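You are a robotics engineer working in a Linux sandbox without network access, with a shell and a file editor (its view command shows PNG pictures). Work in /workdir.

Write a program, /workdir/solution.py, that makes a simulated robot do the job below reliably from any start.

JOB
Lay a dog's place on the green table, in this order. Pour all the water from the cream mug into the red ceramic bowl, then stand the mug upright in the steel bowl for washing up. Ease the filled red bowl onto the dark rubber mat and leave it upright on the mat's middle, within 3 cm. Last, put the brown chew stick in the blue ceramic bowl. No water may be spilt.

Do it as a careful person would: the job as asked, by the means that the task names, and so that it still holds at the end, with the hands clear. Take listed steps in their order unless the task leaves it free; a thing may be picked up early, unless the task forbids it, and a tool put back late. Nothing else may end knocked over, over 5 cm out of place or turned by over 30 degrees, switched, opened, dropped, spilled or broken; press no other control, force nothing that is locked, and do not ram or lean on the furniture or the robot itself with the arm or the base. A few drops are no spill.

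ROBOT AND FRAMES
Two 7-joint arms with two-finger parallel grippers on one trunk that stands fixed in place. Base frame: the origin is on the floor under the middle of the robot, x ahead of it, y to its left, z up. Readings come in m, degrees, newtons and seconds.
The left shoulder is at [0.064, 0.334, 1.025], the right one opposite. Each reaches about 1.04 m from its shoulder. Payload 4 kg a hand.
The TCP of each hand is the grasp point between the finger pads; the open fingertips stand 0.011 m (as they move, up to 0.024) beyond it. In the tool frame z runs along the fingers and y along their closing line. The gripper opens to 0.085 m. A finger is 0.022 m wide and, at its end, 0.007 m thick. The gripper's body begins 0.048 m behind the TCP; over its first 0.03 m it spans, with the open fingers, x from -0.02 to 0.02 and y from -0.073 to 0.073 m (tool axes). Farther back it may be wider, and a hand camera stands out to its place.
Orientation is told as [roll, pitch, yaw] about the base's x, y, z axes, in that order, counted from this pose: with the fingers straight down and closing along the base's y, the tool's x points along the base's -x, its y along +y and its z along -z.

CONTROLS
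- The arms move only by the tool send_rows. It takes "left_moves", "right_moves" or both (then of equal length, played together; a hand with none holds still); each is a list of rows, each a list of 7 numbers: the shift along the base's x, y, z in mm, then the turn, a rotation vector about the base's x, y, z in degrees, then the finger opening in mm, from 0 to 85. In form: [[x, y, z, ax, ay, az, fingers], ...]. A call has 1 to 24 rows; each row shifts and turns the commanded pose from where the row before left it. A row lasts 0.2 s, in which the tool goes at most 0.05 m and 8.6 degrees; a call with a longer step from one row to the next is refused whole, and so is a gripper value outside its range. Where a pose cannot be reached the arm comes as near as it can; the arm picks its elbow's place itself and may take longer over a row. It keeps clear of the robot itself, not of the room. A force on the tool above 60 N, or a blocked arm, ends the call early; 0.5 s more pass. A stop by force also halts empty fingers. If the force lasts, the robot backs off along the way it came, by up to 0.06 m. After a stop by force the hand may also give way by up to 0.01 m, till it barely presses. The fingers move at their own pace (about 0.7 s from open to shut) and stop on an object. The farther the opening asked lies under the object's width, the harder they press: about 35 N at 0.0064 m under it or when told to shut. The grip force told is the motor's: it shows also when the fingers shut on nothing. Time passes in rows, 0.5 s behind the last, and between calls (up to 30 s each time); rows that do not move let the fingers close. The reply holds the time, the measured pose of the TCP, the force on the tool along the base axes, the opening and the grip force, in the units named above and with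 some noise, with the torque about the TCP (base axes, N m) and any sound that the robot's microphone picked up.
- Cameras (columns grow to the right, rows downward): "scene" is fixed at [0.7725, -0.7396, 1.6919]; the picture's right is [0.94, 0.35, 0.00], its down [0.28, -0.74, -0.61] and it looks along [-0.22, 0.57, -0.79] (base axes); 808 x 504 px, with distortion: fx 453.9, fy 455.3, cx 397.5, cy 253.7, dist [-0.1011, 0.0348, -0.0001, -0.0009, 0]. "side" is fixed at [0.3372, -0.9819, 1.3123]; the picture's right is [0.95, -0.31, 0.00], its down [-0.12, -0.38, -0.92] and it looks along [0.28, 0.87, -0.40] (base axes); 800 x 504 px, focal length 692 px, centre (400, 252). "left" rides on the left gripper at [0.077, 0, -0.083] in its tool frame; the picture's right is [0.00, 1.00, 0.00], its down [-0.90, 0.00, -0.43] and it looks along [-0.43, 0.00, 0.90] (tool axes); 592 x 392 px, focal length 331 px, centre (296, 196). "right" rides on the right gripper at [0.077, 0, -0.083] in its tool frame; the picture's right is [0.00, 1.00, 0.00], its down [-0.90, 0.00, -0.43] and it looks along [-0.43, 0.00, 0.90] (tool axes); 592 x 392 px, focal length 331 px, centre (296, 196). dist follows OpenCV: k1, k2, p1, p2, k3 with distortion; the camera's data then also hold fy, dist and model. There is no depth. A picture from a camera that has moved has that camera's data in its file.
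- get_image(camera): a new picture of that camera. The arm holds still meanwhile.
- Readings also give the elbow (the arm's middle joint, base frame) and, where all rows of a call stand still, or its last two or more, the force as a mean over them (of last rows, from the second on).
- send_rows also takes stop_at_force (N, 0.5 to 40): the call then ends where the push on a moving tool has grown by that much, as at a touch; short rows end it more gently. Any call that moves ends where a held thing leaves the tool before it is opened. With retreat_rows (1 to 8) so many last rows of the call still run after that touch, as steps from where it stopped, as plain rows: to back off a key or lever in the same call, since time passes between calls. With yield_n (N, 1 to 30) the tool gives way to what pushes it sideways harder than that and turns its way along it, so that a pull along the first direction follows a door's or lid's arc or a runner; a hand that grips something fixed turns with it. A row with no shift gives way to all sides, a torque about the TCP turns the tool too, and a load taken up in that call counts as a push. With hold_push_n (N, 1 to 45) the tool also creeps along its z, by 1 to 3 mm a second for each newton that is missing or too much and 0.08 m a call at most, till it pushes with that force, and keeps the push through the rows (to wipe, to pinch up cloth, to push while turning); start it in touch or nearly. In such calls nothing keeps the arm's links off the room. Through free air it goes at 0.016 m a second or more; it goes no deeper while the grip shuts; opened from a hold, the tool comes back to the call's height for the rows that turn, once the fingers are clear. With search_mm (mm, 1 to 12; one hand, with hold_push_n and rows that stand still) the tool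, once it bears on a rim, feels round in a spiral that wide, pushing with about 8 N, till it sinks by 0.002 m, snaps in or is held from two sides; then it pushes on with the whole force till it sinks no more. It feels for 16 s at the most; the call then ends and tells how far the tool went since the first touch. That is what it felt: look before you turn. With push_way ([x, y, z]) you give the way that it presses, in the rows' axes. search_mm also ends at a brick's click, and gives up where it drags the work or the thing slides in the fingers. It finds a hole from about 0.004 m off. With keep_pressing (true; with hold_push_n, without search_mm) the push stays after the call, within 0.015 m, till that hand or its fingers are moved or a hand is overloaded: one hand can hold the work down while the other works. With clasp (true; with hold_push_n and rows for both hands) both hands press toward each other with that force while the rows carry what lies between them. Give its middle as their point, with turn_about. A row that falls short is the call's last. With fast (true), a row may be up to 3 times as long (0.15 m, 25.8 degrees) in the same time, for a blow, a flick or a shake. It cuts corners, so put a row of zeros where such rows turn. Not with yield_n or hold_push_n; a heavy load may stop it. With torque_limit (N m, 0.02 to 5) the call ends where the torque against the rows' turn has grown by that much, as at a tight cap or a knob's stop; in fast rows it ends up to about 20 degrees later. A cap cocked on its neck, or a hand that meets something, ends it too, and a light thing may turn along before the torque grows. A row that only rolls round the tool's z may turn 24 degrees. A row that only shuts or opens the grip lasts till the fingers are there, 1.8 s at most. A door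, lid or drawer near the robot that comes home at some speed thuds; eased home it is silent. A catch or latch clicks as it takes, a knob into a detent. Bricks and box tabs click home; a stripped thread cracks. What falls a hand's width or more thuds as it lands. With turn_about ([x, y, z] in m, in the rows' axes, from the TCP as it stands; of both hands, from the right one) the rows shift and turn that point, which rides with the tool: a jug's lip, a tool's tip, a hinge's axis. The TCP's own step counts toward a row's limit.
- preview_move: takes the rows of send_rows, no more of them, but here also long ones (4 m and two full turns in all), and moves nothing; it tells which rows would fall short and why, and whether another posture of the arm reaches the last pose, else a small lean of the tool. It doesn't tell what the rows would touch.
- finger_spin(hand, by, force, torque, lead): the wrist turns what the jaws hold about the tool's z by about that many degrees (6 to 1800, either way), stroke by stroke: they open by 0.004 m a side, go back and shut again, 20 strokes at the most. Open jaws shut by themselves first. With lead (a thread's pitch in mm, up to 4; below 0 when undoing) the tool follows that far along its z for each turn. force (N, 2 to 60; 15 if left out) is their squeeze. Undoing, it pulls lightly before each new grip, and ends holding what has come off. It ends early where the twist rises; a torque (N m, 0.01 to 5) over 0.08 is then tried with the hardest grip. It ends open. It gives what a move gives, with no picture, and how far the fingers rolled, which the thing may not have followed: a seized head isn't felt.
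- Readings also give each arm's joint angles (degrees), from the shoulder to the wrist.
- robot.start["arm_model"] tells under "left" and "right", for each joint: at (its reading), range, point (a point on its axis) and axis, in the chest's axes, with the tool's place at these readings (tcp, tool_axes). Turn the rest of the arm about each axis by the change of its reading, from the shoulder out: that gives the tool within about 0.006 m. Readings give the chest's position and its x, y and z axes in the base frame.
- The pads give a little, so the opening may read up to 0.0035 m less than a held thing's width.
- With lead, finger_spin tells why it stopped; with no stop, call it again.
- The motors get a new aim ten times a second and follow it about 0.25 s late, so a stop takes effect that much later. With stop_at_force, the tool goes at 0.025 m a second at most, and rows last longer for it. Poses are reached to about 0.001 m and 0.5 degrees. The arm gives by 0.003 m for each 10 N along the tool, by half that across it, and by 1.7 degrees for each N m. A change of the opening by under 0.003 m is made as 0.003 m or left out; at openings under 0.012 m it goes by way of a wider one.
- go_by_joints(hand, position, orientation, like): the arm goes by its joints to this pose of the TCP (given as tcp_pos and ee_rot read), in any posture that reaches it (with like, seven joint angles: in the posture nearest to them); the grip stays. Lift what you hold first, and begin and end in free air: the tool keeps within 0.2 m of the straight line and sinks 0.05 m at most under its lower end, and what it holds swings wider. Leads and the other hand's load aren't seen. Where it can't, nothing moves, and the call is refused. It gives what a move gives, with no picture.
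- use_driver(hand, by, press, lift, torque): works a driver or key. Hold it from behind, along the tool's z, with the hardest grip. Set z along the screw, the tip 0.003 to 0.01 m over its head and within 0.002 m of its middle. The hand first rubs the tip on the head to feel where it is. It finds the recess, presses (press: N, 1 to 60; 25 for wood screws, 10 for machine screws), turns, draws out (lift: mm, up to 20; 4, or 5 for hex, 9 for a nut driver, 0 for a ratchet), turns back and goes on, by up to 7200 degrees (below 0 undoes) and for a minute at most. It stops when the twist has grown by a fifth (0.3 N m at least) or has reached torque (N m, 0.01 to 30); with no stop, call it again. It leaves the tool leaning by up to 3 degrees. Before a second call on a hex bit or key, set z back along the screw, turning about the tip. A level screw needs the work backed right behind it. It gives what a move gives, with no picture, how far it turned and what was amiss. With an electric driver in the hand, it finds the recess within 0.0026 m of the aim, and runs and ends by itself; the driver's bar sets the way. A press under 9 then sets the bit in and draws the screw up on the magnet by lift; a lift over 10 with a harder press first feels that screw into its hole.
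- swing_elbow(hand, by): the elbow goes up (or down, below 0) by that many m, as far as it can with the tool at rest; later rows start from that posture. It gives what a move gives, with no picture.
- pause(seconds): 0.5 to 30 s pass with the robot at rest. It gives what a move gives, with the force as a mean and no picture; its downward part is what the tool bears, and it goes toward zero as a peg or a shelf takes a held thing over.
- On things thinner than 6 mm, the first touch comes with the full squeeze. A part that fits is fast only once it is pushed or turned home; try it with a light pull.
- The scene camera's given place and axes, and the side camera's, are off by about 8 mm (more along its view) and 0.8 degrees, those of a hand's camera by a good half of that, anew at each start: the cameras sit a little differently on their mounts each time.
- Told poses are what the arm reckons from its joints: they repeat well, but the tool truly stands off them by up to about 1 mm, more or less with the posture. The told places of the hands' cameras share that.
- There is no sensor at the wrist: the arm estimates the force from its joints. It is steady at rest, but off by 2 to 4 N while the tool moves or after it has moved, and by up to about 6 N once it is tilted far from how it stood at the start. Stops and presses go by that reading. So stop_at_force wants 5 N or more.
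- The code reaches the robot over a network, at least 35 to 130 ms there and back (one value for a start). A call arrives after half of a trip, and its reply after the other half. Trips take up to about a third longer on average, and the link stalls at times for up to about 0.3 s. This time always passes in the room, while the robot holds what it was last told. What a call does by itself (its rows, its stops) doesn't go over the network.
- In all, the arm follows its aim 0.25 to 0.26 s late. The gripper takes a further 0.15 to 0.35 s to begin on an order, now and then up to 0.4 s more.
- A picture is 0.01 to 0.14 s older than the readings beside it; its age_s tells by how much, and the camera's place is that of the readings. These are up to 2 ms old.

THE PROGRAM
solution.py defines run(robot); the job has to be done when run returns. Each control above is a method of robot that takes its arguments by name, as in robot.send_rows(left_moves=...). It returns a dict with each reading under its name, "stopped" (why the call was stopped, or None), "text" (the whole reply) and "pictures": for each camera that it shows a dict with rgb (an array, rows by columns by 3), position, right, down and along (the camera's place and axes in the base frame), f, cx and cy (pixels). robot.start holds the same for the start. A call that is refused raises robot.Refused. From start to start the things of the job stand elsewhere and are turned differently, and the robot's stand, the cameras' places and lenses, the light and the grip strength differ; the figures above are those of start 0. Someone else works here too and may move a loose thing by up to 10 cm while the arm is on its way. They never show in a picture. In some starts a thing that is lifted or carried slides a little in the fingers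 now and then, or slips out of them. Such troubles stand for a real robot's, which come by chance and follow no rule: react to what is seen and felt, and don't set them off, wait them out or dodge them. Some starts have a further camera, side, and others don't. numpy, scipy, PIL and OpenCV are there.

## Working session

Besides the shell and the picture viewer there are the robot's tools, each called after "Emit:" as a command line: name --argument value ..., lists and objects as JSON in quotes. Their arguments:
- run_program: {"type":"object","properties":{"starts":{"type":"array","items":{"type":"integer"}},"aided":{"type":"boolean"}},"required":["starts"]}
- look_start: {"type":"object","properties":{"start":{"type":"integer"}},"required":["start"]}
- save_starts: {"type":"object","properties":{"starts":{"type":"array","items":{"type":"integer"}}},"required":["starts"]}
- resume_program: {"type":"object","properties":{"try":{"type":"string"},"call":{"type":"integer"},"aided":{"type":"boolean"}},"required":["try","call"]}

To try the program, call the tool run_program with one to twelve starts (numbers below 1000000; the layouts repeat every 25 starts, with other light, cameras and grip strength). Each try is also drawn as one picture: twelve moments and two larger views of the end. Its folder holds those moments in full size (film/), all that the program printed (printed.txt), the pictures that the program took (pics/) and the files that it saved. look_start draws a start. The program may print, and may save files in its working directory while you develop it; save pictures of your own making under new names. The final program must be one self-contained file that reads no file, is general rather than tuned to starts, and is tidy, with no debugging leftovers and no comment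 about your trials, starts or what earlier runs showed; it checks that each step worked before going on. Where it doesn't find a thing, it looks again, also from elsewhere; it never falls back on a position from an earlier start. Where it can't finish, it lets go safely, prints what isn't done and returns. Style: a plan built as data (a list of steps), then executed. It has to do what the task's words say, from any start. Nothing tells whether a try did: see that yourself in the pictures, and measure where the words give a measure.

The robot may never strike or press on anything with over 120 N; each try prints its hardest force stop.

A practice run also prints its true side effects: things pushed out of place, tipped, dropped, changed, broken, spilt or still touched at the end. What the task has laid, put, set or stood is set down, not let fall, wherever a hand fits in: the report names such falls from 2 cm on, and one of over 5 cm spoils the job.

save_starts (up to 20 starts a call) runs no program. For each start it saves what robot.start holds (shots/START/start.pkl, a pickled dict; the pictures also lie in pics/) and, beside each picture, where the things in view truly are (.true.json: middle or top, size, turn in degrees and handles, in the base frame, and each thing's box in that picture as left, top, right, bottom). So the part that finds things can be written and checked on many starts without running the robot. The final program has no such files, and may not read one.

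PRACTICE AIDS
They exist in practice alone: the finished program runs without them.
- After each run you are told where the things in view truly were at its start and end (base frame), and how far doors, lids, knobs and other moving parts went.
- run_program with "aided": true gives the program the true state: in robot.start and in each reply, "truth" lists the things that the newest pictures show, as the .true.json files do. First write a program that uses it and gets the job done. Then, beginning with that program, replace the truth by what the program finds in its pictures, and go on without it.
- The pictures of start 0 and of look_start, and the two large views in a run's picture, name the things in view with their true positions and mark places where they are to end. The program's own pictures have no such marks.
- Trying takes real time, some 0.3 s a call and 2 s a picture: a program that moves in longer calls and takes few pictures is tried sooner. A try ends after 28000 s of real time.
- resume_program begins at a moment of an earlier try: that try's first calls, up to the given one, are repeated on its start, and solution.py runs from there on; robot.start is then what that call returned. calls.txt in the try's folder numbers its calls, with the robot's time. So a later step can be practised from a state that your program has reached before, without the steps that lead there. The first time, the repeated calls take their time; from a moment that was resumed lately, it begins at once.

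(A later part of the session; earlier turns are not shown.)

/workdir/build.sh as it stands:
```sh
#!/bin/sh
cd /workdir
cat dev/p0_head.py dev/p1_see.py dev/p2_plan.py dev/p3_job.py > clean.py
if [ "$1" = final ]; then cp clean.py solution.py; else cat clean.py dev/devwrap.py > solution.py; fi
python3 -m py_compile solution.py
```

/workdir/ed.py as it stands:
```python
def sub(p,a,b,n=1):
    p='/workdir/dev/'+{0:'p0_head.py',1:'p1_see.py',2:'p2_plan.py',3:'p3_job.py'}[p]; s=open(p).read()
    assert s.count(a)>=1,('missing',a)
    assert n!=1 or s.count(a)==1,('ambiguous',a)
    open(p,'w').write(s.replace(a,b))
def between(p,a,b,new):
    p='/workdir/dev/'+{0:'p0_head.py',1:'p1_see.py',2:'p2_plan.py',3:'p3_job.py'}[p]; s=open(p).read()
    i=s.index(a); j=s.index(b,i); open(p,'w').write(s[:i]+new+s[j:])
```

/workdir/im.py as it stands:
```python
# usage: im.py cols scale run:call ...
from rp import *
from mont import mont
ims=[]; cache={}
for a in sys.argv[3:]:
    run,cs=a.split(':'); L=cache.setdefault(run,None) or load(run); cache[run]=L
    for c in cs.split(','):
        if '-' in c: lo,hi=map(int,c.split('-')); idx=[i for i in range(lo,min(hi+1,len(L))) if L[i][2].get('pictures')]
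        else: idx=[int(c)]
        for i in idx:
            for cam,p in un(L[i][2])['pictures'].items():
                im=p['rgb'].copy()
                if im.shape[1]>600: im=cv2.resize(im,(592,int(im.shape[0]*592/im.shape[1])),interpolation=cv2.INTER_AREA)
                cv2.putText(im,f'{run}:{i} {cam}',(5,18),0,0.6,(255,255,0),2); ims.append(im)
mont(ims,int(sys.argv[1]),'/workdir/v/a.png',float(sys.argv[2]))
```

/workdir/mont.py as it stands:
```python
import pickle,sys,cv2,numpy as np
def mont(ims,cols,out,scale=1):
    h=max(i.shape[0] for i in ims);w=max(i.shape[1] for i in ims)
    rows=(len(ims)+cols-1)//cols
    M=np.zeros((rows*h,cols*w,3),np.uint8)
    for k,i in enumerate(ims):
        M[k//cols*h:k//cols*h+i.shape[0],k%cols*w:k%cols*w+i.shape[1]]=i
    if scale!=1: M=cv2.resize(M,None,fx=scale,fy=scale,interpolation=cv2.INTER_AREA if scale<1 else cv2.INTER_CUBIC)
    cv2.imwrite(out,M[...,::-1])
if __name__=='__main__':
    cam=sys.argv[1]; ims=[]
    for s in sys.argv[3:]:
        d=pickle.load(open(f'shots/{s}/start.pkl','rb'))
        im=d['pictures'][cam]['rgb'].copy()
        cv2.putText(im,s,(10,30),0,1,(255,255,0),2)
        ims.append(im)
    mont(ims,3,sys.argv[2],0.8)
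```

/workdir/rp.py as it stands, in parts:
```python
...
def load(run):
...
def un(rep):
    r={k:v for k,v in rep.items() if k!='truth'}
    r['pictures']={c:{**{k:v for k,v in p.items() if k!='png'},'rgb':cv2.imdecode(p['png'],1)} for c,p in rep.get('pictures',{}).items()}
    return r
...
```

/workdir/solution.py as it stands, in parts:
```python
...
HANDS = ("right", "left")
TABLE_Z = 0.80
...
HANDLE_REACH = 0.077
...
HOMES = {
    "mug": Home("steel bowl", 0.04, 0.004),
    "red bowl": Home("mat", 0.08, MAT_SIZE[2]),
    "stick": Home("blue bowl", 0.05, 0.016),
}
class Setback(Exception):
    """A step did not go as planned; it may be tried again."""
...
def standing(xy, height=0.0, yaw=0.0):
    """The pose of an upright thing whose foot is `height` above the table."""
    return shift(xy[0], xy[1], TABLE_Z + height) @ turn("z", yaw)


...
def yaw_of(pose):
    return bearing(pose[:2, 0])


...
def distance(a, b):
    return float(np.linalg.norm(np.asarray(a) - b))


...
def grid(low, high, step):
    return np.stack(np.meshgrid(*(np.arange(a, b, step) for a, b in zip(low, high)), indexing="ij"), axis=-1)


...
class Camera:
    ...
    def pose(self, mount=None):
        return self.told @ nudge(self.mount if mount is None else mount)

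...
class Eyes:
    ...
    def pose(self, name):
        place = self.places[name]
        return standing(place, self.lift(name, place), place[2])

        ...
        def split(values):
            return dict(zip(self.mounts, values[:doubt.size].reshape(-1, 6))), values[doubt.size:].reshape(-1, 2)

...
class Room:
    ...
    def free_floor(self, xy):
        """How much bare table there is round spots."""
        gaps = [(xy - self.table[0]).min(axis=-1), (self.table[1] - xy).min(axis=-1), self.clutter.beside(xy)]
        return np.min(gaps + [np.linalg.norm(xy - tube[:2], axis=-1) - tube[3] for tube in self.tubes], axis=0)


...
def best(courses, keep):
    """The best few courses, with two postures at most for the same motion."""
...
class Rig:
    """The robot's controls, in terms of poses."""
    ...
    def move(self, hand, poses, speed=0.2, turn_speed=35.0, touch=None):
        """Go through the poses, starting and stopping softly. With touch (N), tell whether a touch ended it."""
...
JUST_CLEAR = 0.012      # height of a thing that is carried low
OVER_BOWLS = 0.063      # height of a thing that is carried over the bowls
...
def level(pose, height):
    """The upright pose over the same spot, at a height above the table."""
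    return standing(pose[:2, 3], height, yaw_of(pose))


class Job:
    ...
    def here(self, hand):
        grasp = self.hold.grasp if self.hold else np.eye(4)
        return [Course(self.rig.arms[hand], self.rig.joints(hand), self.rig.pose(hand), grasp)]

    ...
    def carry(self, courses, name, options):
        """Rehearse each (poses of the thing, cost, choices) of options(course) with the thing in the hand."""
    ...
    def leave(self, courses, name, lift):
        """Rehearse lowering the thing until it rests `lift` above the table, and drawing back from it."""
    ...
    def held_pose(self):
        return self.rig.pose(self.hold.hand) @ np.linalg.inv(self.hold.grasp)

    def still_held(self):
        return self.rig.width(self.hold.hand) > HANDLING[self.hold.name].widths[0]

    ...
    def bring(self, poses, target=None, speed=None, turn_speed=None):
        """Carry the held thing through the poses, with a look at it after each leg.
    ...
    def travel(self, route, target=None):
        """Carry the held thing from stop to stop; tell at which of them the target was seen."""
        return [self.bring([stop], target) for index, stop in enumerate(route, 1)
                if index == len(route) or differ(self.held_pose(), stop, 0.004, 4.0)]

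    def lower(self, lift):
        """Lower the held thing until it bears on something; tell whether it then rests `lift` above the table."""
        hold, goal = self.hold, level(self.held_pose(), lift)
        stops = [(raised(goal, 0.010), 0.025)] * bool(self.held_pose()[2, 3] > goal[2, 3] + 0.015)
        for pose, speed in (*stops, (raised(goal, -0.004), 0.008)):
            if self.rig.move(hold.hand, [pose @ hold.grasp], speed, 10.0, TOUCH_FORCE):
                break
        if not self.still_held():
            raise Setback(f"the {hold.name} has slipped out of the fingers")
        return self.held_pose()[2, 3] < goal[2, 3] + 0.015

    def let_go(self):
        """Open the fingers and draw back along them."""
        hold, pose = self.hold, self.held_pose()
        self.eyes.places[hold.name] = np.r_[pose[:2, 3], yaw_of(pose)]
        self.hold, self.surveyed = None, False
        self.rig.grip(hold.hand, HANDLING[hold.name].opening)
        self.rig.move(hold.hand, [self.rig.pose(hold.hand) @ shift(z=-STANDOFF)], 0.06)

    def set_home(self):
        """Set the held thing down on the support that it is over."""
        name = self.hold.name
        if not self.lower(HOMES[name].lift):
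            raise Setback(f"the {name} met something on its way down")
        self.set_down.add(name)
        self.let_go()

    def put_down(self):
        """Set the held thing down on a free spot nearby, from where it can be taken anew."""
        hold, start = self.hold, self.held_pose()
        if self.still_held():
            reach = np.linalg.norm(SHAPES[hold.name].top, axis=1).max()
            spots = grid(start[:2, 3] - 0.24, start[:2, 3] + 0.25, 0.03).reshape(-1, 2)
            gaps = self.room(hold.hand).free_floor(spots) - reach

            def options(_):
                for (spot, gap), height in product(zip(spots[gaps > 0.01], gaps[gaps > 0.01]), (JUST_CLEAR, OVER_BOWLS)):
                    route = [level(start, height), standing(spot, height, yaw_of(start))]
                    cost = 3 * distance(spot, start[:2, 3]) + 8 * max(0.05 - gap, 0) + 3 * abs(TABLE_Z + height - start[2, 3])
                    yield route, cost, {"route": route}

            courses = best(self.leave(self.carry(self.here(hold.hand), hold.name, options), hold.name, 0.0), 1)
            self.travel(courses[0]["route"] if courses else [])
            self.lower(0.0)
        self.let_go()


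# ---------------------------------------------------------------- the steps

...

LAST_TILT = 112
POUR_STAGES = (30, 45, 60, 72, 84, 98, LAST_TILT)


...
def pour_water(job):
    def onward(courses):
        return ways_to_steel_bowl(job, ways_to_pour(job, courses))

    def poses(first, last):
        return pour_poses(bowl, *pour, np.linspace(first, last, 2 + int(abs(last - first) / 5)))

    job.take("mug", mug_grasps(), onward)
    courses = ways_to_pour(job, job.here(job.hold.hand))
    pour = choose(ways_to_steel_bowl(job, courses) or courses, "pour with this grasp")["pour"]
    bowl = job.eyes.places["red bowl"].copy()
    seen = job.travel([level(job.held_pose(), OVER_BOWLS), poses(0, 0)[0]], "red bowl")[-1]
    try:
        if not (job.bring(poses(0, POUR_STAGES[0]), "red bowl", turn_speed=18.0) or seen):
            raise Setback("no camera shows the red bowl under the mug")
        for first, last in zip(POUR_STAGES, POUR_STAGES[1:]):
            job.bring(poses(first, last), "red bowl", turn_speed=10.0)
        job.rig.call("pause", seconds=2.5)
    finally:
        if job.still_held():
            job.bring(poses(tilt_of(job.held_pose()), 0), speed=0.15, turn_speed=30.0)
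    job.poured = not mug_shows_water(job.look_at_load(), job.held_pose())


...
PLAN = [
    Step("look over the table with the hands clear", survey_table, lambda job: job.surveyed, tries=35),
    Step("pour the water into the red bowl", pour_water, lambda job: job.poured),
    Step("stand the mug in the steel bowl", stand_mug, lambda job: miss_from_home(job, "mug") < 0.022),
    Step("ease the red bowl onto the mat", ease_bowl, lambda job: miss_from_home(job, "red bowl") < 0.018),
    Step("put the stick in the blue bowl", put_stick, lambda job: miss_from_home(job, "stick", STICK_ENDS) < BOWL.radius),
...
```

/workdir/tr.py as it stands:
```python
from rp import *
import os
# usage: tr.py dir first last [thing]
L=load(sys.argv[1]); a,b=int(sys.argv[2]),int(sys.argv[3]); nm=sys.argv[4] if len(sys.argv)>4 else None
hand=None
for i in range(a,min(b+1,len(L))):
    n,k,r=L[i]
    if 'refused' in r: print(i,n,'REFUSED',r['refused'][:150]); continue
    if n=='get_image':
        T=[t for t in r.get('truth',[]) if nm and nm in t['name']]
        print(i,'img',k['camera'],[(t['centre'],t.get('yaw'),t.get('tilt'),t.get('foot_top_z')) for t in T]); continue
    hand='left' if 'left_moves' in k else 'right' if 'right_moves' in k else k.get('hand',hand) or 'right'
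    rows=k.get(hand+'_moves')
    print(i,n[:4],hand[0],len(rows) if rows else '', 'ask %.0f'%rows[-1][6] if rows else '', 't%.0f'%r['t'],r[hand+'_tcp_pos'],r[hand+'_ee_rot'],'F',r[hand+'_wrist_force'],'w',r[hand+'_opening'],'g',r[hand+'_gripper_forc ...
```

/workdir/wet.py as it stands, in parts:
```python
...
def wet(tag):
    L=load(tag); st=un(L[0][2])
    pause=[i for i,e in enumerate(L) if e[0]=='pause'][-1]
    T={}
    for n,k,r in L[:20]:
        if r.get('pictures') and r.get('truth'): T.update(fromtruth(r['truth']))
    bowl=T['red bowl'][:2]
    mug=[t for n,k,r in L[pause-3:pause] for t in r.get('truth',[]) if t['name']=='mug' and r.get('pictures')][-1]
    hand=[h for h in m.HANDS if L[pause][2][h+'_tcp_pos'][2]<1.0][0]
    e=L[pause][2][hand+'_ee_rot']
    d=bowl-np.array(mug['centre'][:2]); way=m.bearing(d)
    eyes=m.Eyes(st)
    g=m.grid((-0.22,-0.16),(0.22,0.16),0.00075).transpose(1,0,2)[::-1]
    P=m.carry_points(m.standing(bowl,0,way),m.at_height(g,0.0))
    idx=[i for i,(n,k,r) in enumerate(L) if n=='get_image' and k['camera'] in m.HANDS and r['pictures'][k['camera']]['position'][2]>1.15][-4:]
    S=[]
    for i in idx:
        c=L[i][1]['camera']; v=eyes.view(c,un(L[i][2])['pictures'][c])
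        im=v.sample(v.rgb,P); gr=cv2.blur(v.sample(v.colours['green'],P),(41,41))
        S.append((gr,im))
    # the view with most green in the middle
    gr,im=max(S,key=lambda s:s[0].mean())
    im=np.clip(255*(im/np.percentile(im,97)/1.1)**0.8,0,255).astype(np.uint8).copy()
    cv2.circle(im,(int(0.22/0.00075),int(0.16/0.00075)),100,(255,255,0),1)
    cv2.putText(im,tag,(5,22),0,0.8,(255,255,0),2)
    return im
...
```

View /workdir/v/a.png

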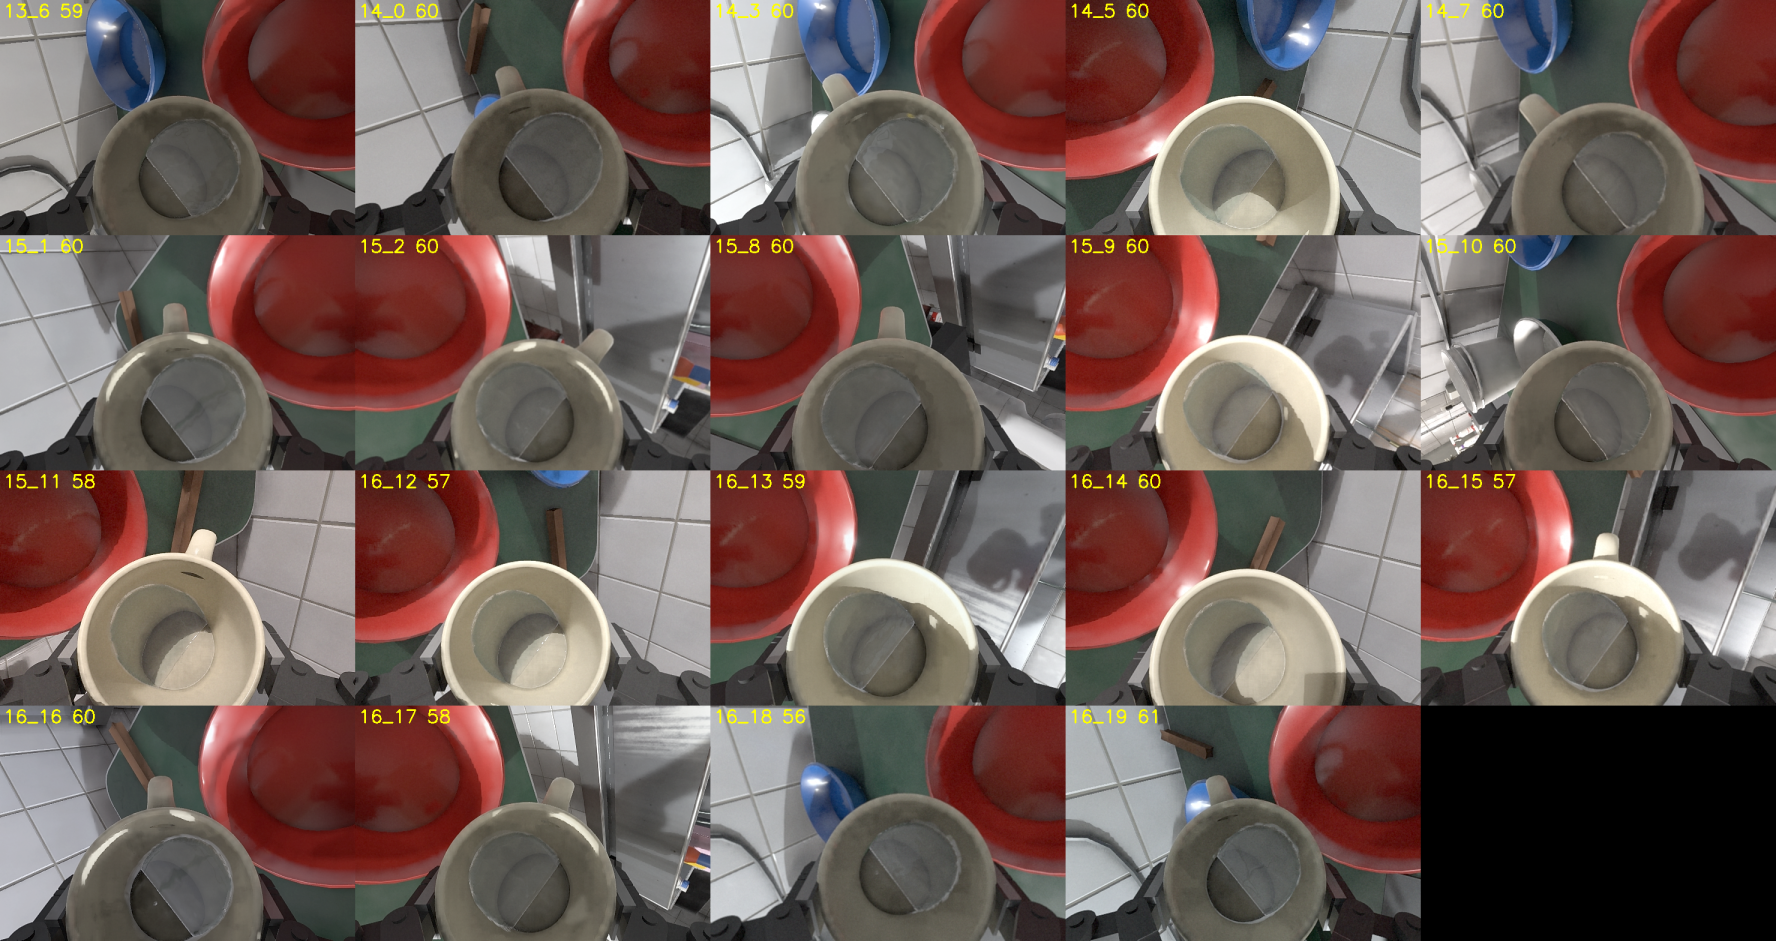

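```bash
cd /workdir && python3 - <<'E'
from ed import *
sub(3,'''LAST_TILT = 112
POUR_STAGES = (30, 45, 60, 72, 84, 98, LAST_TILT)
''','''DRY_TILTS, LAST_TILT = (0, 28, 54), 112
POUR_RATE = 20.0        # degrees a second; the mug tips in one sweep, since a trickle runs back along its wall
''')
between(3,'''    seen = job.travel([level(job.held_pose(), OVER_BOWLS), poses(0, 0)[0]], "red bowl")[-1]''','''    finally:''','''    seen = job.travel([level(job.held_pose(), OVER_BOWLS), poses(0, 0)[0]], "red bowl")[-1:]
    try:
        seen += [job.bring(poses(first, last), "red bowl") for first, last in zip(DRY_TILTS, DRY_TILTS[1:])]
        if not any(seen):
            raise Setback("no camera shows the red bowl under the mug")
        job.rig.move(job.hold.hand, np.array(poses(DRY_TILTS[-1], LAST_TILT)) @ job.hold.grasp,
                     turn_speed=POUR_RATE * np.hypot(1, pour[2]))
        job.rig.call("pause", seconds=2.5)
''')
sub(3,'''        return self.held_pose()[2, 3] < goal[2, 3] + 0.015
''','''        if self.held_pose()[2, 3] < goal[2, 3] + 0.015:
            self.set_down.add(hold.name)
        return hold.name in self.set_down
''')
sub(3,'''        name = self.hold.name
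        if not self.lower(HOMES[name].lift):
            raise Setback(f"the {name} met something on its way down")
        self.set_down.add(name)
''','''        if not self.lower(HOMES[self.hold.name].lift):
            raise Setback(f"the {self.hold.name} met something on its way down")
''')
between(3,'''    def put_down(self):''','''# ---------------------------------------------------------------- the steps''','''    def way_to_free_spot(self):
        """The route of the held thing to a free spot nearby; it is empty if the thing is over one, or none is reached."""
        hold, start = self.hold, self.held_pose()
        room, spots = self.room(hold.hand), grid(start[:2, 3] - 0.24, start[:2, 3] + 0.25, 0.03).reshape(-1, 2)
        gaps = room.free_floor(spots) - HANDLE_REACH

        def options(_):
            for (spot, gap), height in product(zip(spots[gaps > 0], gaps[gaps > 0]), (JUST_CLEAR, OVER_BOWLS)):
                route = [level(start, height), standing(spot, height, yaw_of(start))]
                cost = 3 * distance(spot, start[:2, 3]) + 8 * max(0.04 - gap, 0) + 3 * abs(TABLE_Z + height - start[2, 3])
                yield route, cost, {"route": route}

        if room.free_floor(start[:2, 3]) > HANDLE_REACH + 0.005:
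            return []
        courses = best(self.leave(self.carry(self.here(hold.hand), hold.name, options), hold.name, 0.0), 1)
        return courses[0]["route"] if courses else []

    def put_down(self):
        """Set the held thing down where it can be taken anew."""
        if self.still_held():
            self.travel(self.way_to_free_spot())
            self.lower(0.0)
        self.let_go()


''')
E
cat > dev/hook_pour.py <<'E'

def dev_hooks():
    import os
    n = int(os.getcwd().split('start')[-1].split('/')[0]) if 'start' in os.getcwd() else None
    print('  cwd', os.getcwd())
    if n is not None:
        globals()['POUR_RATE'] = (14.0, 22.0, 33.0)[n % 3]
    print('  rate', POUR_RATE)
    del PLAN[3:]
    oc = Rig.call
    def call(self, control, **kw):
        r = oc(self, control, **kw)
        if control == 'pause':
            for h in HANDS:
                if self.pose(h)[2, 3] < 1.0: oc(self, 'get_image', camera=h)
        return r
    Rig.call = call
E
./build.sh && cat dev/hook_pour.py >> solution.py && python3 -m py_compile solution.py && sed -n '/^def pour_water/,/^def stand_mug/p' solution.py
```

```text
def pour_water(job):
    def onward(courses):
        return ways_to_steel_bowl(job, ways_to_pour(job, courses))

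    def poses(first, last):
        return pour_poses(bowl, *pour, np.linspace(first, last, 2 + int(abs(last - first) / 5)))

    job.take("mug", mug_grasps(), onward)
    courses = ways_to_pour(job, job.here(job.hold.hand))
    pour = choose(ways_to_steel_bowl(job, courses) or courses, "pour with this grasp")["pour"]
    bowl = job.eyes.places["red bowl"].copy()
    seen = job.travel([level(job.held_pose(), OVER_BOWLS), poses(0, 0)[0]], "red bowl")[-1:]
    try:
        seen += [job.bring(poses(first, last), "red bowl") for first, last in zip(DRY_TILTS, DRY_TILTS[1:])]
        if not any(seen):
            raise Setback("no camera shows the red bowl under the mug")
        job.rig.move(job.hold.hand, np.array(poses(DRY_TILTS[-1], LAST_TILT)) @ job.hold.grasp,
                     turn_speed=POUR_RATE * np.hypot(1, pour[2]))
        job.rig.call("pause", seconds=2.5)
    finally:
        if job.still_held():
            job.bring(poses(tilt_of(job.held_pose()), 0), speed=0.15, turn_speed=30.0)
    job.poured = not mug_shows_water(job.look_at_load(), job.held_pose())


def stand_mug(job):
```

Emit:
run_program --starts '[25,26,27,30,37,38,42,43,44]' --aided true

```text
start 25: the program ran to its end; ended at 158 s after 67 calls; force stops 0; side effects: none; picture: runs/017_start25/film.png
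truly, at the start (base frame, m): mug middle [0.488, -0.396, 0.847], turned -39.0 degrees; dog bowl middle [0.67, -0.305, 0.822], turned 180.0 degrees; dog bowl middle [0.78, -0.055, 0.824], turned 180.0 degrees; counter mat middle [0.56, -0.075, 0.801], turned -90.0 degrees; chew stick middle [0.912, -0.417, 0.807], turned -149.0 degrees; dog bowl middle [0.891, -0.257, 0.822], turned 70.0 degrees; coat mask pail handle middle [0.629, 0.12, 0.937], turned to 42.3 degrees (shut -100.0, open 100.0); bath front flap middle [0.378, -0.591, 0.801], turned to -0.0 degrees (shut 0.0, open 88.0)
truly, at the end (base frame, m): mug middle [0.797, -0.055, 0.851], turned 5.0 degrees; dog bowl middle [0.67, -0.305, 0.822], turned 180.0 degrees; dog bowl middle [0.78, -0.055, 0.824], turned 180.0 degrees; counter mat middle [0.56, -0.075, 0.801], turned -90.0 degrees; chew stick middle [0.912, -0.417, 0.807], turned -149.0 degrees; dog bowl middle [0.891, -0.257, 0.822], turned 70.0 degrees; bath front flap middle [0.378, -0.591, 0.801], turned to -0.0 degrees (shut 0.0, open 88.0)
truly, parts that move: coat mask pail handle turns from -100 (shut) to 100 (open) degrees: 42.3 at the start, 42.3 to 42.3 on the way, 42.3 at the end; bath front flap turns from 0 (shut) to 88 (open) degrees: -0 at the start, -0 to -0 on the way, -0 at the end; coat balm pail handle turns from -100 (shut) to 100 (open) degrees: 100 at the start, 100 to 100 on the way, 100 at the end
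[0]   cwd /workdir/runs/017_start25
[0]   rate 22.0
[0] look  [14] pour  [44] stand [53] look  [67] the d real 355 s, cpu 12 s, 289 MB

start 26: the program ran to its end; ended at 144 s after 70 calls; force stops 0; side effects: none; picture: runs/017_start26/film.png
truly, at the start (base frame, m): mug middle [0.406, -0.036, 0.847], turned -85.0 degrees; dog bowl middle [0.589, -0.088, 0.822], turned -56.0 degrees; dog bowl middle [0.705, 0.19, 0.824], turned 180.0 degrees; counter mat middle [0.485, 0.17, 0.801], turned -90.0 degrees; chew stick middle [0.832, -0.172, 0.807], turned 65.0 degrees; dog bowl middle [0.822, -0.014, 0.822], turned 96.0 degrees; coat mask pail handle middle [0.554, 0.365, 0.937], turned to 42.3 degrees (shut -100.0, open 100.0); coat mask pail middle [0.54, 0.4, 0.856], turned -158.0 degrees; folding grooming table middle [0.623, 0.19, 0.4], turned 180.0 degrees
truly, at the end (base frame, m): mug middle [0.706, 0.176, 0.851], turned -85.0 degrees; dog bowl middle [0.589, -0.088, 0.822], turned -56.0 degrees; dog bowl middle [0.705, 0.19, 0.824], turned 180.0 degrees; counter mat middle [0.485, 0.17, 0.801], turned -90.0 degrees; chew stick middle [0.832, -0.172, 0.807], turned 65.0 degrees; dog bowl middle [0.822, -0.014, 0.822], turned 96.0 degrees; coat mask pail handle middle [0.554, 0.365, 0.937], turned to 42.3 degrees (shut -100.0, open 100.0); bath front flap middle [0.378, -0.541, 0.801], turned to -0.0 degrees (shut 0.0, open 88.0)
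truly, parts that move: coat mask pail handle turns from -100 (shut) to 100 (open) degrees: 42.3 at the start, 42.3 to 42.3 on the way, 42.3 at the end; bath front flap turns from 0 (shut) to 88 (open) degrees: -0 at the start, -0 to -0 on the way, -0 at the end; coat balm pail handle turns from -100 (shut) to 100 (open) degrees: 100 at the start, 100 to 100 on the way, 100 at the end
[0]   cwd /workdir/runs/017_start26
[0]   rate 33.0
[0] look  [14] pour  [44] stand [56] look  [70] the d real 351 s, cpu 15 s, 276 MB

start 27: the program ran to its end; ended at 146 s after 71 calls; force stops 0; side effects: none; picture: runs/017_start27/film.png
truly, at the start (base frame, m): mug middle [0.349, -0.208, 0.847], turned -180.0 degrees; dog bowl middle [0.535, -0.174, 0.822], turned 80.0 degrees; dog bowl middle [0.64, 0.14, 0.824], turned 180.0 degrees; counter mat middle [0.403, 0.086, 0.801], turned -95.0 degrees; chew stick middle [0.799, -0.218, 0.807], turned 36.0 degrees; dog bowl middle [0.71, -0.03, 0.822], turned 180.0 degrees; coat mask pail handle middle [0.489, 0.315, 0.937], turned to 42.3 degrees (shut -100.0, open 100.0); coat mask pail middle [0.475, 0.35, 0.856], turned -158.0 degrees
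truly, at the end (base frame, m): mug middle [0.634, 0.131, 0.851], turned -120.0 degrees; dog bowl middle [0.535, -0.174, 0.822], turned 80.0 degrees; dog bowl middle [0.64, 0.14, 0.824], turned 180.0 degrees; counter mat middle [0.403, 0.086, 0.801], turned -95.0 degrees; chew stick middle [0.799, -0.218, 0.807], turned 36.0 degrees; dog bowl middle [0.71, -0.03, 0.822], turned 180.0 degrees; coat mask pail handle middle [0.489, 0.315, 0.937], turned to 42.3 degrees (shut -100.0, open 100.0); bath front flap middle [0.428, -0.591, 0.801], turned to -0.0 degrees (shut 0.0, open 88.0); shampoo bottle middle [0.09, -0.675, 0.876], turned 180.0 degrees; coat mask pail middle [0.475, 0.35, 0.856], turned -158.0 degrees
truly, parts that move: coat mask pail handle turns from -100 (shut) to 100 (open) degrees: 42.3 at the start, 42.3 to 42.3 on the way, 42.3 at the end; bath front flap turns from 0 (shut) to 88 (open) degrees: -0 at the start, -0 to -0 on the way, -0 at the end; coat balm pail handle turns from -100 (shut) to 100 (open) degrees: 100 at the start, 100 to 100 on the way, 100 at the end
[0]   cwd /workdir/runs/017_start27
[0]   rate 14.0
[0] look  [14] pour  [28]   slide mug 5.4 mm 0.6 deg
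[37]   slide mug 3.6 mm 0.6 deg
[45] stand [57] look  [71] the d real 354 s, cpu 14 s, 279 MB

start 30: the program ran to its end; ended at 162 s after 67 calls; force stops 0; side effects: none; picture: runs/017_start30/film.png
truly, at the start (base frame, m): mug middle [0.432, -0.045, 0.847], turned -115.0 degrees; dog bowl middle [0.62, 0.034, 0.822], turned 180.0 degrees; dog bowl middle [0.73, 0.284, 0.824], turned 180.0 degrees; counter mat middle [0.51, 0.264, 0.801], turned -90.0 degrees; chew stick middle [0.788, -0.035, 0.807], turned 54.0 degrees; dog bowl middle [0.8, 0.114, 0.822], turned 180.0 degrees; coat mask pail handle middle [0.579, 0.459, 0.937], turned to 42.3 degrees (shut -100.0, open 100.0)
truly, at the end (base frame, m): mug middle [0.73, 0.269, 0.851], turned -96.0 degrees; dog bowl middle [0.62, 0.034, 0.822], turned 180.0 degrees; dog bowl middle [0.73, 0.284, 0.824], turned 180.0 degrees; counter mat middle [0.51, 0.264, 0.801], turned -90.0 degrees; chew stick middle [0.788, -0.035, 0.807], turned 54.0 degrees; dog bowl middle [0.8, 0.114, 0.822], turned 180.0 degrees; coat mask pail handle middle [0.579, 0.459, 0.937], turned to 42.3 degrees (shut -100.0, open 100.0); bath front flap middle [0.328, -0.591, 0.801], turned to -0.0 degrees (shut 0.0, open 88.0)
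truly, parts that move: coat mask pail handle turns from -100 (shut) to 100 (open) degrees: 42.3 at the start, 42.3 to 42.3 on the way, 42.3 at the end; bath front flap turns from 0 (shut) to 88 (open) degrees: -0 at the start, -0 to -0 on the way, -0 at the end; coat balm pail handle turns from -100 (shut) to 100 (open) degrees: 100 at the start, 100 to 100 on the way, 100 at the end
[0]   cwd /workdir/runs/017_start30
[0]   rate 14.0
[0] look  [14] pour  [44] stand [53] look  [67] the d real 395 s, cpu 15 s, 289 MB

start 37: the program ran to its end; ended at 157 s after 70 calls; force stops 0; side effects: none; picture: runs/017_start37/film.png
truly, at the start (base frame, m): mug middle [0.375, -0.043, 0.847], turned 179.0 degrees; dog bowl middle [0.56, -0.06, 0.822], turned -180.0 degrees; dog bowl middle [0.67, 0.19, 0.824], turned -180.0 degrees; counter mat middle [0.416, 0.159, 0.801], turned -7.0 degrees; chew stick middle [0.748, -0.145, 0.807], turned -89.0 degrees; dog bowl middle [0.74, 0.02, 0.822], turned -180.0 degrees; coat mask pail handle middle [0.519, 0.365, 0.937], turned to 42.3 degrees (shut -100.0, open 100.0); coat mask pail middle [0.505, 0.4, 0.856], turned -158.0 degrees
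truly, at the end (base frame, m): mug middle [0.664, 0.193, 0.851], turned 178.0 degrees; dog bowl middle [0.56, -0.06, 0.822], turned 180.0 degrees; dog bowl middle [0.67, 0.19, 0.824], turned 180.0 degrees; counter mat middle [0.416, 0.159, 0.801], turned -7.0 degrees; chew stick middle [0.748, -0.145, 0.807], turned -89.0 degrees; dog bowl middle [0.74, 0.02, 0.822], turned -180.0 degrees; coat mask pail handle middle [0.519, 0.365, 0.937], turned to 42.3 degrees (shut -100.0, open 100.0); bath front flap middle [0.328, -0.541, 0.801], turned to -0.0 degrees (shut 0.0, open 88.0); coat mask pail middle [0.505, 0.4, 0.856], turned -158.0 degrees
truly, parts that move: coat mask pail handle turns from -100 (shut) to 100 (open) degrees: 42.3 at the start, 42.3 to 42.3 on the way, 42.3 at the end; bath front flap turns from 0 (shut) to 88 (open) degrees: -0 at the start, -0 to -0 on the way, -0 at the end; coat balm pail handle turns from -100 (shut) to 100 (open) degrees: 100 at the start, 100 to 100 on the way, 100 at the end
[0]   cwd /workdir/runs/017_start37
[0]   rate 22.0
[0] look  [14] pour  [34]   slide mug 0.9 mm 3.2 deg
[45] stand [56] look  [70] the d real 381 s, cpu 14 s, 276 MB

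start 38: the program ran to its end; ended at 146 s after 67 calls; force stops 0; side effects: none; picture: runs/017_start38/film.png
truly, at the start (base frame, m): mug middle [0.423, -0.12, 0.847], turned 176.0 degrees; dog bowl middle [0.578, -0.16, 0.822], turned 180.0 degrees; dog bowl middle [0.703, 0.083, 0.824], turned 74.0 degrees; counter mat middle [0.468, 0.07, 0.801], turned -90.0 degrees; chew stick middle [0.786, -0.283, 0.807], turned 71.0 degrees; dog bowl middle [0.743, -0.107, 0.822], turned -1.0 degrees; coat mask pail handle middle [0.537, 0.265, 0.937], turned to 42.3 degrees (shut -100.0, open 100.0); coat mask pail middle [0.523, 0.3, 0.856], turned -158.0 degrees
truly, at the end (base frame, m): mug middle [0.708, 0.082, 0.851], turned 179.0 degrees; dog bowl middle [0.578, -0.16, 0.822], turned 180.0 degrees; dog bowl middle [0.704, 0.083, 0.824], turned 73.0 degrees; counter mat middle [0.468, 0.07, 0.801], turned -90.0 degrees; chew stick middle [0.786, -0.283, 0.807], turned 71.0 degrees; dog bowl middle [0.743, -0.107, 0.822], turned -1.0 degrees; bath front flap middle [0.378, -0.641, 0.801], turned to -0.0 degrees (shut 0.0, open 88.0); coat mask pail handle middle [0.537, 0.265, 0.937], turned to 42.3 degrees (shut -100.0, open 100.0)
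truly, parts that move: coat mask pail handle turns from -100 (shut) to 100 (open) degrees: 42.3 at the start, 42.3 to 42.3 on the way, 42.3 at the end; bath front flap turns from 0 (shut) to 88 (open) degrees: -0 at the start, -0 to -0 on the way, -0 at the end; coat balm pail handle turns from -100 (shut) to 100 (open) degrees: 100 at the start, 100 to 100 on the way, 100 at the end
[0]   cwd /workdir/runs/017_start38
[0]   rate 33.0
[0] look  [14] pour  [34]   slide mug 1.7 mm 3.5 deg
[44] stand [53] look  [67] the d real 317 s, cpu 14 s, 291 MB

start 42: the program ran to its end; ended at 146 s after 71 calls; force stops 0; side effects: none; picture: runs/017_start42/film.png
truly, at the start (base frame, m): mug middle [0.455, -0.156, 0.847], turned -101.0 degrees; dog bowl middle [0.61, -0.12, 0.822], turned -92.0 degrees; dog bowl middle [0.73, 0.17, 0.824], turned 180.0 degrees; counter mat middle [0.51, 0.15, 0.801], turned -90.0 degrees; chew stick middle [0.848, -0.188, 0.807], turned 143.0 degrees; dog bowl middle [0.826, -0.035, 0.822], turned 18.0 degrees; coat mask pail handle middle [0.579, 0.345, 0.937], turned to 42.3 degrees (shut -100.0, open 100.0)
truly, at the end (base frame, m): mug middle [0.734, 0.151, 0.851], turned -84.0 degrees; dog bowl middle [0.61, -0.12, 0.822], turned -92.0 degrees; dog bowl middle [0.73, 0.17, 0.824], turned 180.0 degrees; counter mat middle [0.51, 0.15, 0.801], turned -90.0 degrees; chew stick middle [0.848, -0.188, 0.807], turned 143.0 degrees; dog bowl middle [0.826, -0.035, 0.822], turned 18.0 degrees; coat mask pail handle middle [0.579, 0.345, 0.937], turned to 42.3 degrees (shut -100.0, open 100.0); bath front flap middle [0.328, -0.641, 0.801], turned to -0.0 degrees (shut 0.0, open 88.0)
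truly, parts that move: coat mask pail handle turns from -100 (shut) to 100 (open) degrees: 42.3 at the start, 42.3 to 42.3 on the way, 42.3 at the end; bath front flap turns from 0 (shut) to 88 (open) degrees: -0 at the start, -0 to -0 on the way, -0 at the end; coat balm pail handle turns from -100 (shut) to 100 (open) degrees: 100 at the start, 100 to 100 on the way, 100 at the end
[0]   cwd /workdir/runs/017_start42
[0]   rate 14.0
[0] look  [14] pour  [45] stand [57] look  [71] the d real 364 s, cpu 16 s, 279 MB

start 43: the program ran to its end; ended at 158 s after 70 calls; force stops 0; side effects: none; picture: runs/017_start43/film.png
truly, at the start (base frame, m): mug middle [0.384, -0.18, 0.847], turned 180.0 degrees; dog bowl middle [0.544, -0.246, 0.822], turned -94.0 degrees; dog bowl middle [0.682, 0.09, 0.824], turned 180.0 degrees; counter mat middle [0.462, 0.07, 0.801], turned -90.0 degrees; chew stick middle [0.659, -0.066, 0.807], turned -90.0 degrees; dog bowl middle [0.787, -0.112, 0.822], turned -108.0 degrees; coat mask pail handle middle [0.531, 0.265, 0.937], turned to 42.3 degrees (shut -100.0, open 100.0); coat mask pail middle [0.517, 0.3, 0.856], turned -158.0 degrees
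truly, at the end (base frame, m): mug middle [0.67, 0.088, 0.851], turned 180.0 degrees; dog bowl middle [0.544, -0.246, 0.822], turned -94.0 degrees; dog bowl middle [0.682, 0.09, 0.824], turned 180.0 degrees; counter mat middle [0.462, 0.07, 0.801], turned -90.0 degrees; chew stick middle [0.659, -0.066, 0.807], turned -90.0 degrees; dog bowl middle [0.787, -0.112, 0.822], turned -108.0 degrees; bath front flap middle [0.328, -0.641, 0.801], turned to -0.0 degrees (shut 0.0, open 88.0); coat mask pail handle middle [0.531, 0.265, 0.937], turned to 42.3 degrees (shut -100.0, open 100.0)
truly, parts that move: coat mask pail handle turns from -100 (shut) to 100 (open) degrees: 42.3 at the start, 42.3 to 42.3 on the way, 42.3 at the end; bath front flap turns from 0 (shut) to 88 (open) degrees: -0 at the start, -0 to -0 on the way, -0 at the end; coat balm pail handle turns from -100 (shut) to 100 (open) degrees: 100 at the start, 100 to 100 on the way, 100 at the end
[0]   cwd /workdir/runs/017_start43
[0]   rate 22.0
[0] look  [14] pour  [44] stand [55] look  [70] the d real 391 s, cpu 14 s, 292 MB

start 44: the program ran to its end; ended at 148 s after 70 calls; force stops 0; side effects: none; picture: runs/017_start44/film.png
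truly, at the start (base frame, m): mug middle [0.456, -0.165, 0.847], turned -47.0 degrees; dog bowl middle [0.62, -0.046, 0.822], turned 180.0 degrees; dog bowl middle [0.73, 0.204, 0.824], turned 180.0 degrees; counter mat middle [0.51, 0.184, 0.801], turned -90.0 degrees; chew stick middle [0.88, -0.094, 0.807], turned -21.0 degrees; dog bowl middle [0.8, 0.034, 0.822], turned 180.0 degrees; coat mask pail handle middle [0.579, 0.379, 0.937], turned to 42.3 degrees (shut -100.0, open 100.0); coat mask pail middle [0.565, 0.414, 0.856], turned -158.0 degrees; folding grooming table middle [0.648, 0.204, 0.4], turned 180.0 degrees
truly, at the end (base frame, m): mug middle [0.745, 0.196, 0.851], turned -27.0 degrees; dog bowl middle [0.62, -0.046, 0.822], turned 180.0 degrees; dog bowl middle [0.73, 0.204, 0.824], turned 180.0 degrees; counter mat middle [0.51, 0.184, 0.801], turned -90.0 degrees; chew stick middle [0.88, -0.094, 0.807], turned -21.0 degrees; dog bowl middle [0.8, 0.034, 0.822], turned 180.0 degrees; coat mask pail handle middle [0.579, 0.379, 0.937], turned to 42.3 degrees (shut -100.0, open 100.0); bath front flap middle [0.328, -0.591, 0.801], turned to -0.0 degrees (shut 0.0, open 88.0)
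truly, parts that move: coat mask pail handle turns from -100 (shut) to 100 (open) degrees: 42.3 at the start, 42.3 to 42.3 on the way, 42.3 at the end; bath front flap turns from 0 (shut) to 88 (open) degrees: -0 at the start, -0 to -0 on the way, -0 at the end; coat balm pail handle turns from -100 (shut) to 100 (open) degrees: 100 at the start, 100 to 100 on the way, 100 at the end
[0]   cwd /workdir/runs/017_start44
[0]   rate 33.0
[0] look  [14] pour  [45] stand [56] look  [70] the d real 357 s, cpu 14 s, 289 MB
```

```bash
cd /workdir && cat > wet2.py <<'E'
from wet import *
import wet as W
ims=[]
for tag in sys.argv[2:]:
    L=load(tag); p=[i for i,e in enumerate(L) if e[0]=='pause'][-1]
    q=[i for i in range(p+1,p+4) if L[i][0]=='get_image'][0]; c=L[q][1]['camera']
    im=un(L[q][2])['pictures'][c]['rgb']; im=np.clip(255*(im/255.)**0.7,0,255).astype(np.uint8).copy()
    ims+= [cv2.resize(im,(587,427)), W.wet(tag)]
mont(ims,int(sys.argv[1]),'/workdir/v/a.png',0.52)
E
sed -i "s/for n,k,r in L\[pause-3:pause\]/for n,k,r in L[pause-3:pause+2]/" wet.py; python3 wet2.py 6 17_27 17_30 17_42 17_25 17_37 17_43 17_26 17_38 17_44 && echo ok
```

```text
ok
```

View /workdir/v/a.png

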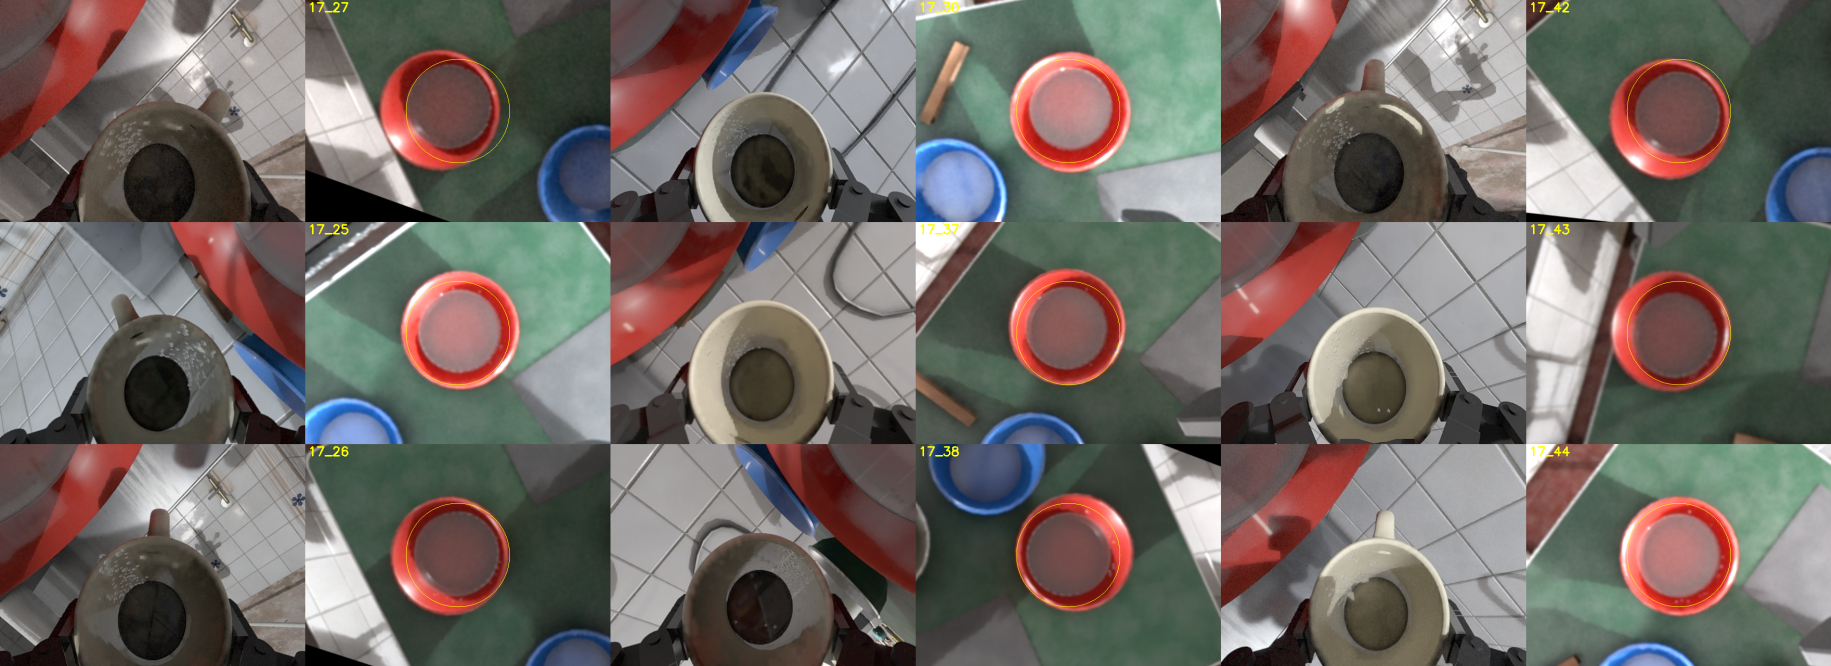

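```bash
cd /workdir && python3 tr.py 17_38 26 54 mug | cut -c1-150; python3 im.py 4 0.7 17_38:28,41,43,46,48,49,58,60
```

```text
26 send l 1 ask 0 t68 [0.4414, -0.1204, 0.8724] [-0.4, 45.3, -177.1] F [1.2, 1.4, -0.9] w 0.0789 g 23.2 
27 send l 8 ask 0 t70 [0.4418, -0.1203, 0.8838] [-0.3, 45.4, -177.1] F [0.2, 1.4, -5.9] w 0.0789 g 22.7 
28 img left [([0.424, -0.119, 0.858], 176.0, 0, [0.811, 0.906])]
29 send l 6 ask 0 t72 [0.4422, -0.1203, 0.9362] [-0.3, 45.3, -177.1] F [0.3, 2.0, -4.8] w 0.0789 g 23.0 
30 img left [([0.424, -0.119, 0.911], 176.0, 0, [0.863, 0.958])]
31 send l 9 ask 0 t75 [0.5402, -0.1179, 0.9345] [-0.4, 44.9, -177.3] F [2.0, 1.9, -3.9] w 0.0789 g 22.4 
32 img left [([0.521, -0.117, 0.909], 176.0, 0, [0.861, 0.957])]
33 send l 11 ask 0 t78 [0.5527, -0.1028, 0.9458] [-23.3, 24.7, 150.0] F [1.0, 0.9, -4.6] w 0.0789 g 22.9 
34 img left [([0.532, -0.086, 0.929], 160.0, 28, [0.855, 1.004])]
35 send l 11 ask 0 t81 [0.5721, -0.1019, 0.9372] [-38.6, 5.1, 125.5] F [2.0, 1.3, -4.9] w 0.0783 g 21.6 
36 img left [([0.562, -0.074, 0.928], 146.0, 49, [0.846, 1.01])]
37 send l 12 ask 0 t84 [0.5902, -0.1394, 0.9206] [-74.1, -42.7, 97.9] F [2.9, 0.9, -3.4] w 0.0783 g 21.8 
38 paus l   t87 [0.5905, -0.1392, 0.9207] [-74.1, -42.7, 97.9] F [2.8, 0.8, -3.5] w 0.0783 g 21.8 
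39 img left [([0.598, -0.116, 0.94], 154.0, 106, [0.86, 1.02])]
40 send l 15 ask 0 t91 [0.5731, -0.1035, 0.9358] [-39.6, 3.5, 124.0] F [1.5, 1.8, -3.6] w 0.0783 g 22.1 
41 img left [([0.564, -0.075, 0.928], 146.0, 51, [0.846, 1.01])]
42 send l 15 ask 0 t94 [0.5413, -0.1196, 0.9344] [-0.9, 48.6, -177.4] F [3.3, 1.2, -4.9] w 0.0783 g 21.5 
43 img left [([0.529, -0.117, 0.906], 177.0, 10, [0.848, 0.964])]
44 img left [([0.529, -0.117, 0.906], 177.0, 10, [0.848, 0.964])]
45 send l 16 ask 0 t98 [0.6388, 0.0773, 0.9349] [-0.8, 49.1, -177.4] F [1.7, 0.9, -3.0] w 0.0783 g 21.8 
46 img left [([0.627, 0.079, 0.906], 177.0, 11, [0.847, 0.965])]
47 send l 7 ask 0 t100 [0.7085, 0.08, 0.9344] [-0.4, 48.6, -177.0] F [-0.2, 1.2, -4.0] w 0.0783 g 22.3 
48 img left [([0.696, 0.082, 0.906], 178.0, 10, [0.848, 0.964])]
49 img scene [([0.696, 0.082, 0.906], 177.0, 10, [0.848, 0.964])]
50 send l 13 ask 0 t104 [0.708, 0.0802, 0.8856] [-1.1, 48.7, -177.5] F [1.6, 0.0, -3.0] w 0.0777 g 20.8 
51 send l 12 ask 0 t106 [0.7084, 0.0801, 0.8816] [-1.1, 48.6, -177.6] F [1.2, 0.9, -0.8] w 0.0777 g 20.4 stopped in row 8 (left hand): 
52 send l 1 ask 85 t107 [0.7084, 0.08, 0.8819] [-0.3, 48.6, -177.0] F [2.0, 1.4, -0.2] w 0.0853 g 0.2 
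53 send l 12 ask 85 t110 [0.6332, 0.0749, 0.9475] [-1.0, 48.8, -177.5] F [1.6, 1.6, -0.9] w 0.0853 g 0.1 
54 send l 9 ask 85 t113 [0.5886, 0.0762, 1.0896] [-0.9, 48.8, -177.4] F [2.0, 2.3, -1.0] w 0.0853 g 0.2 
```

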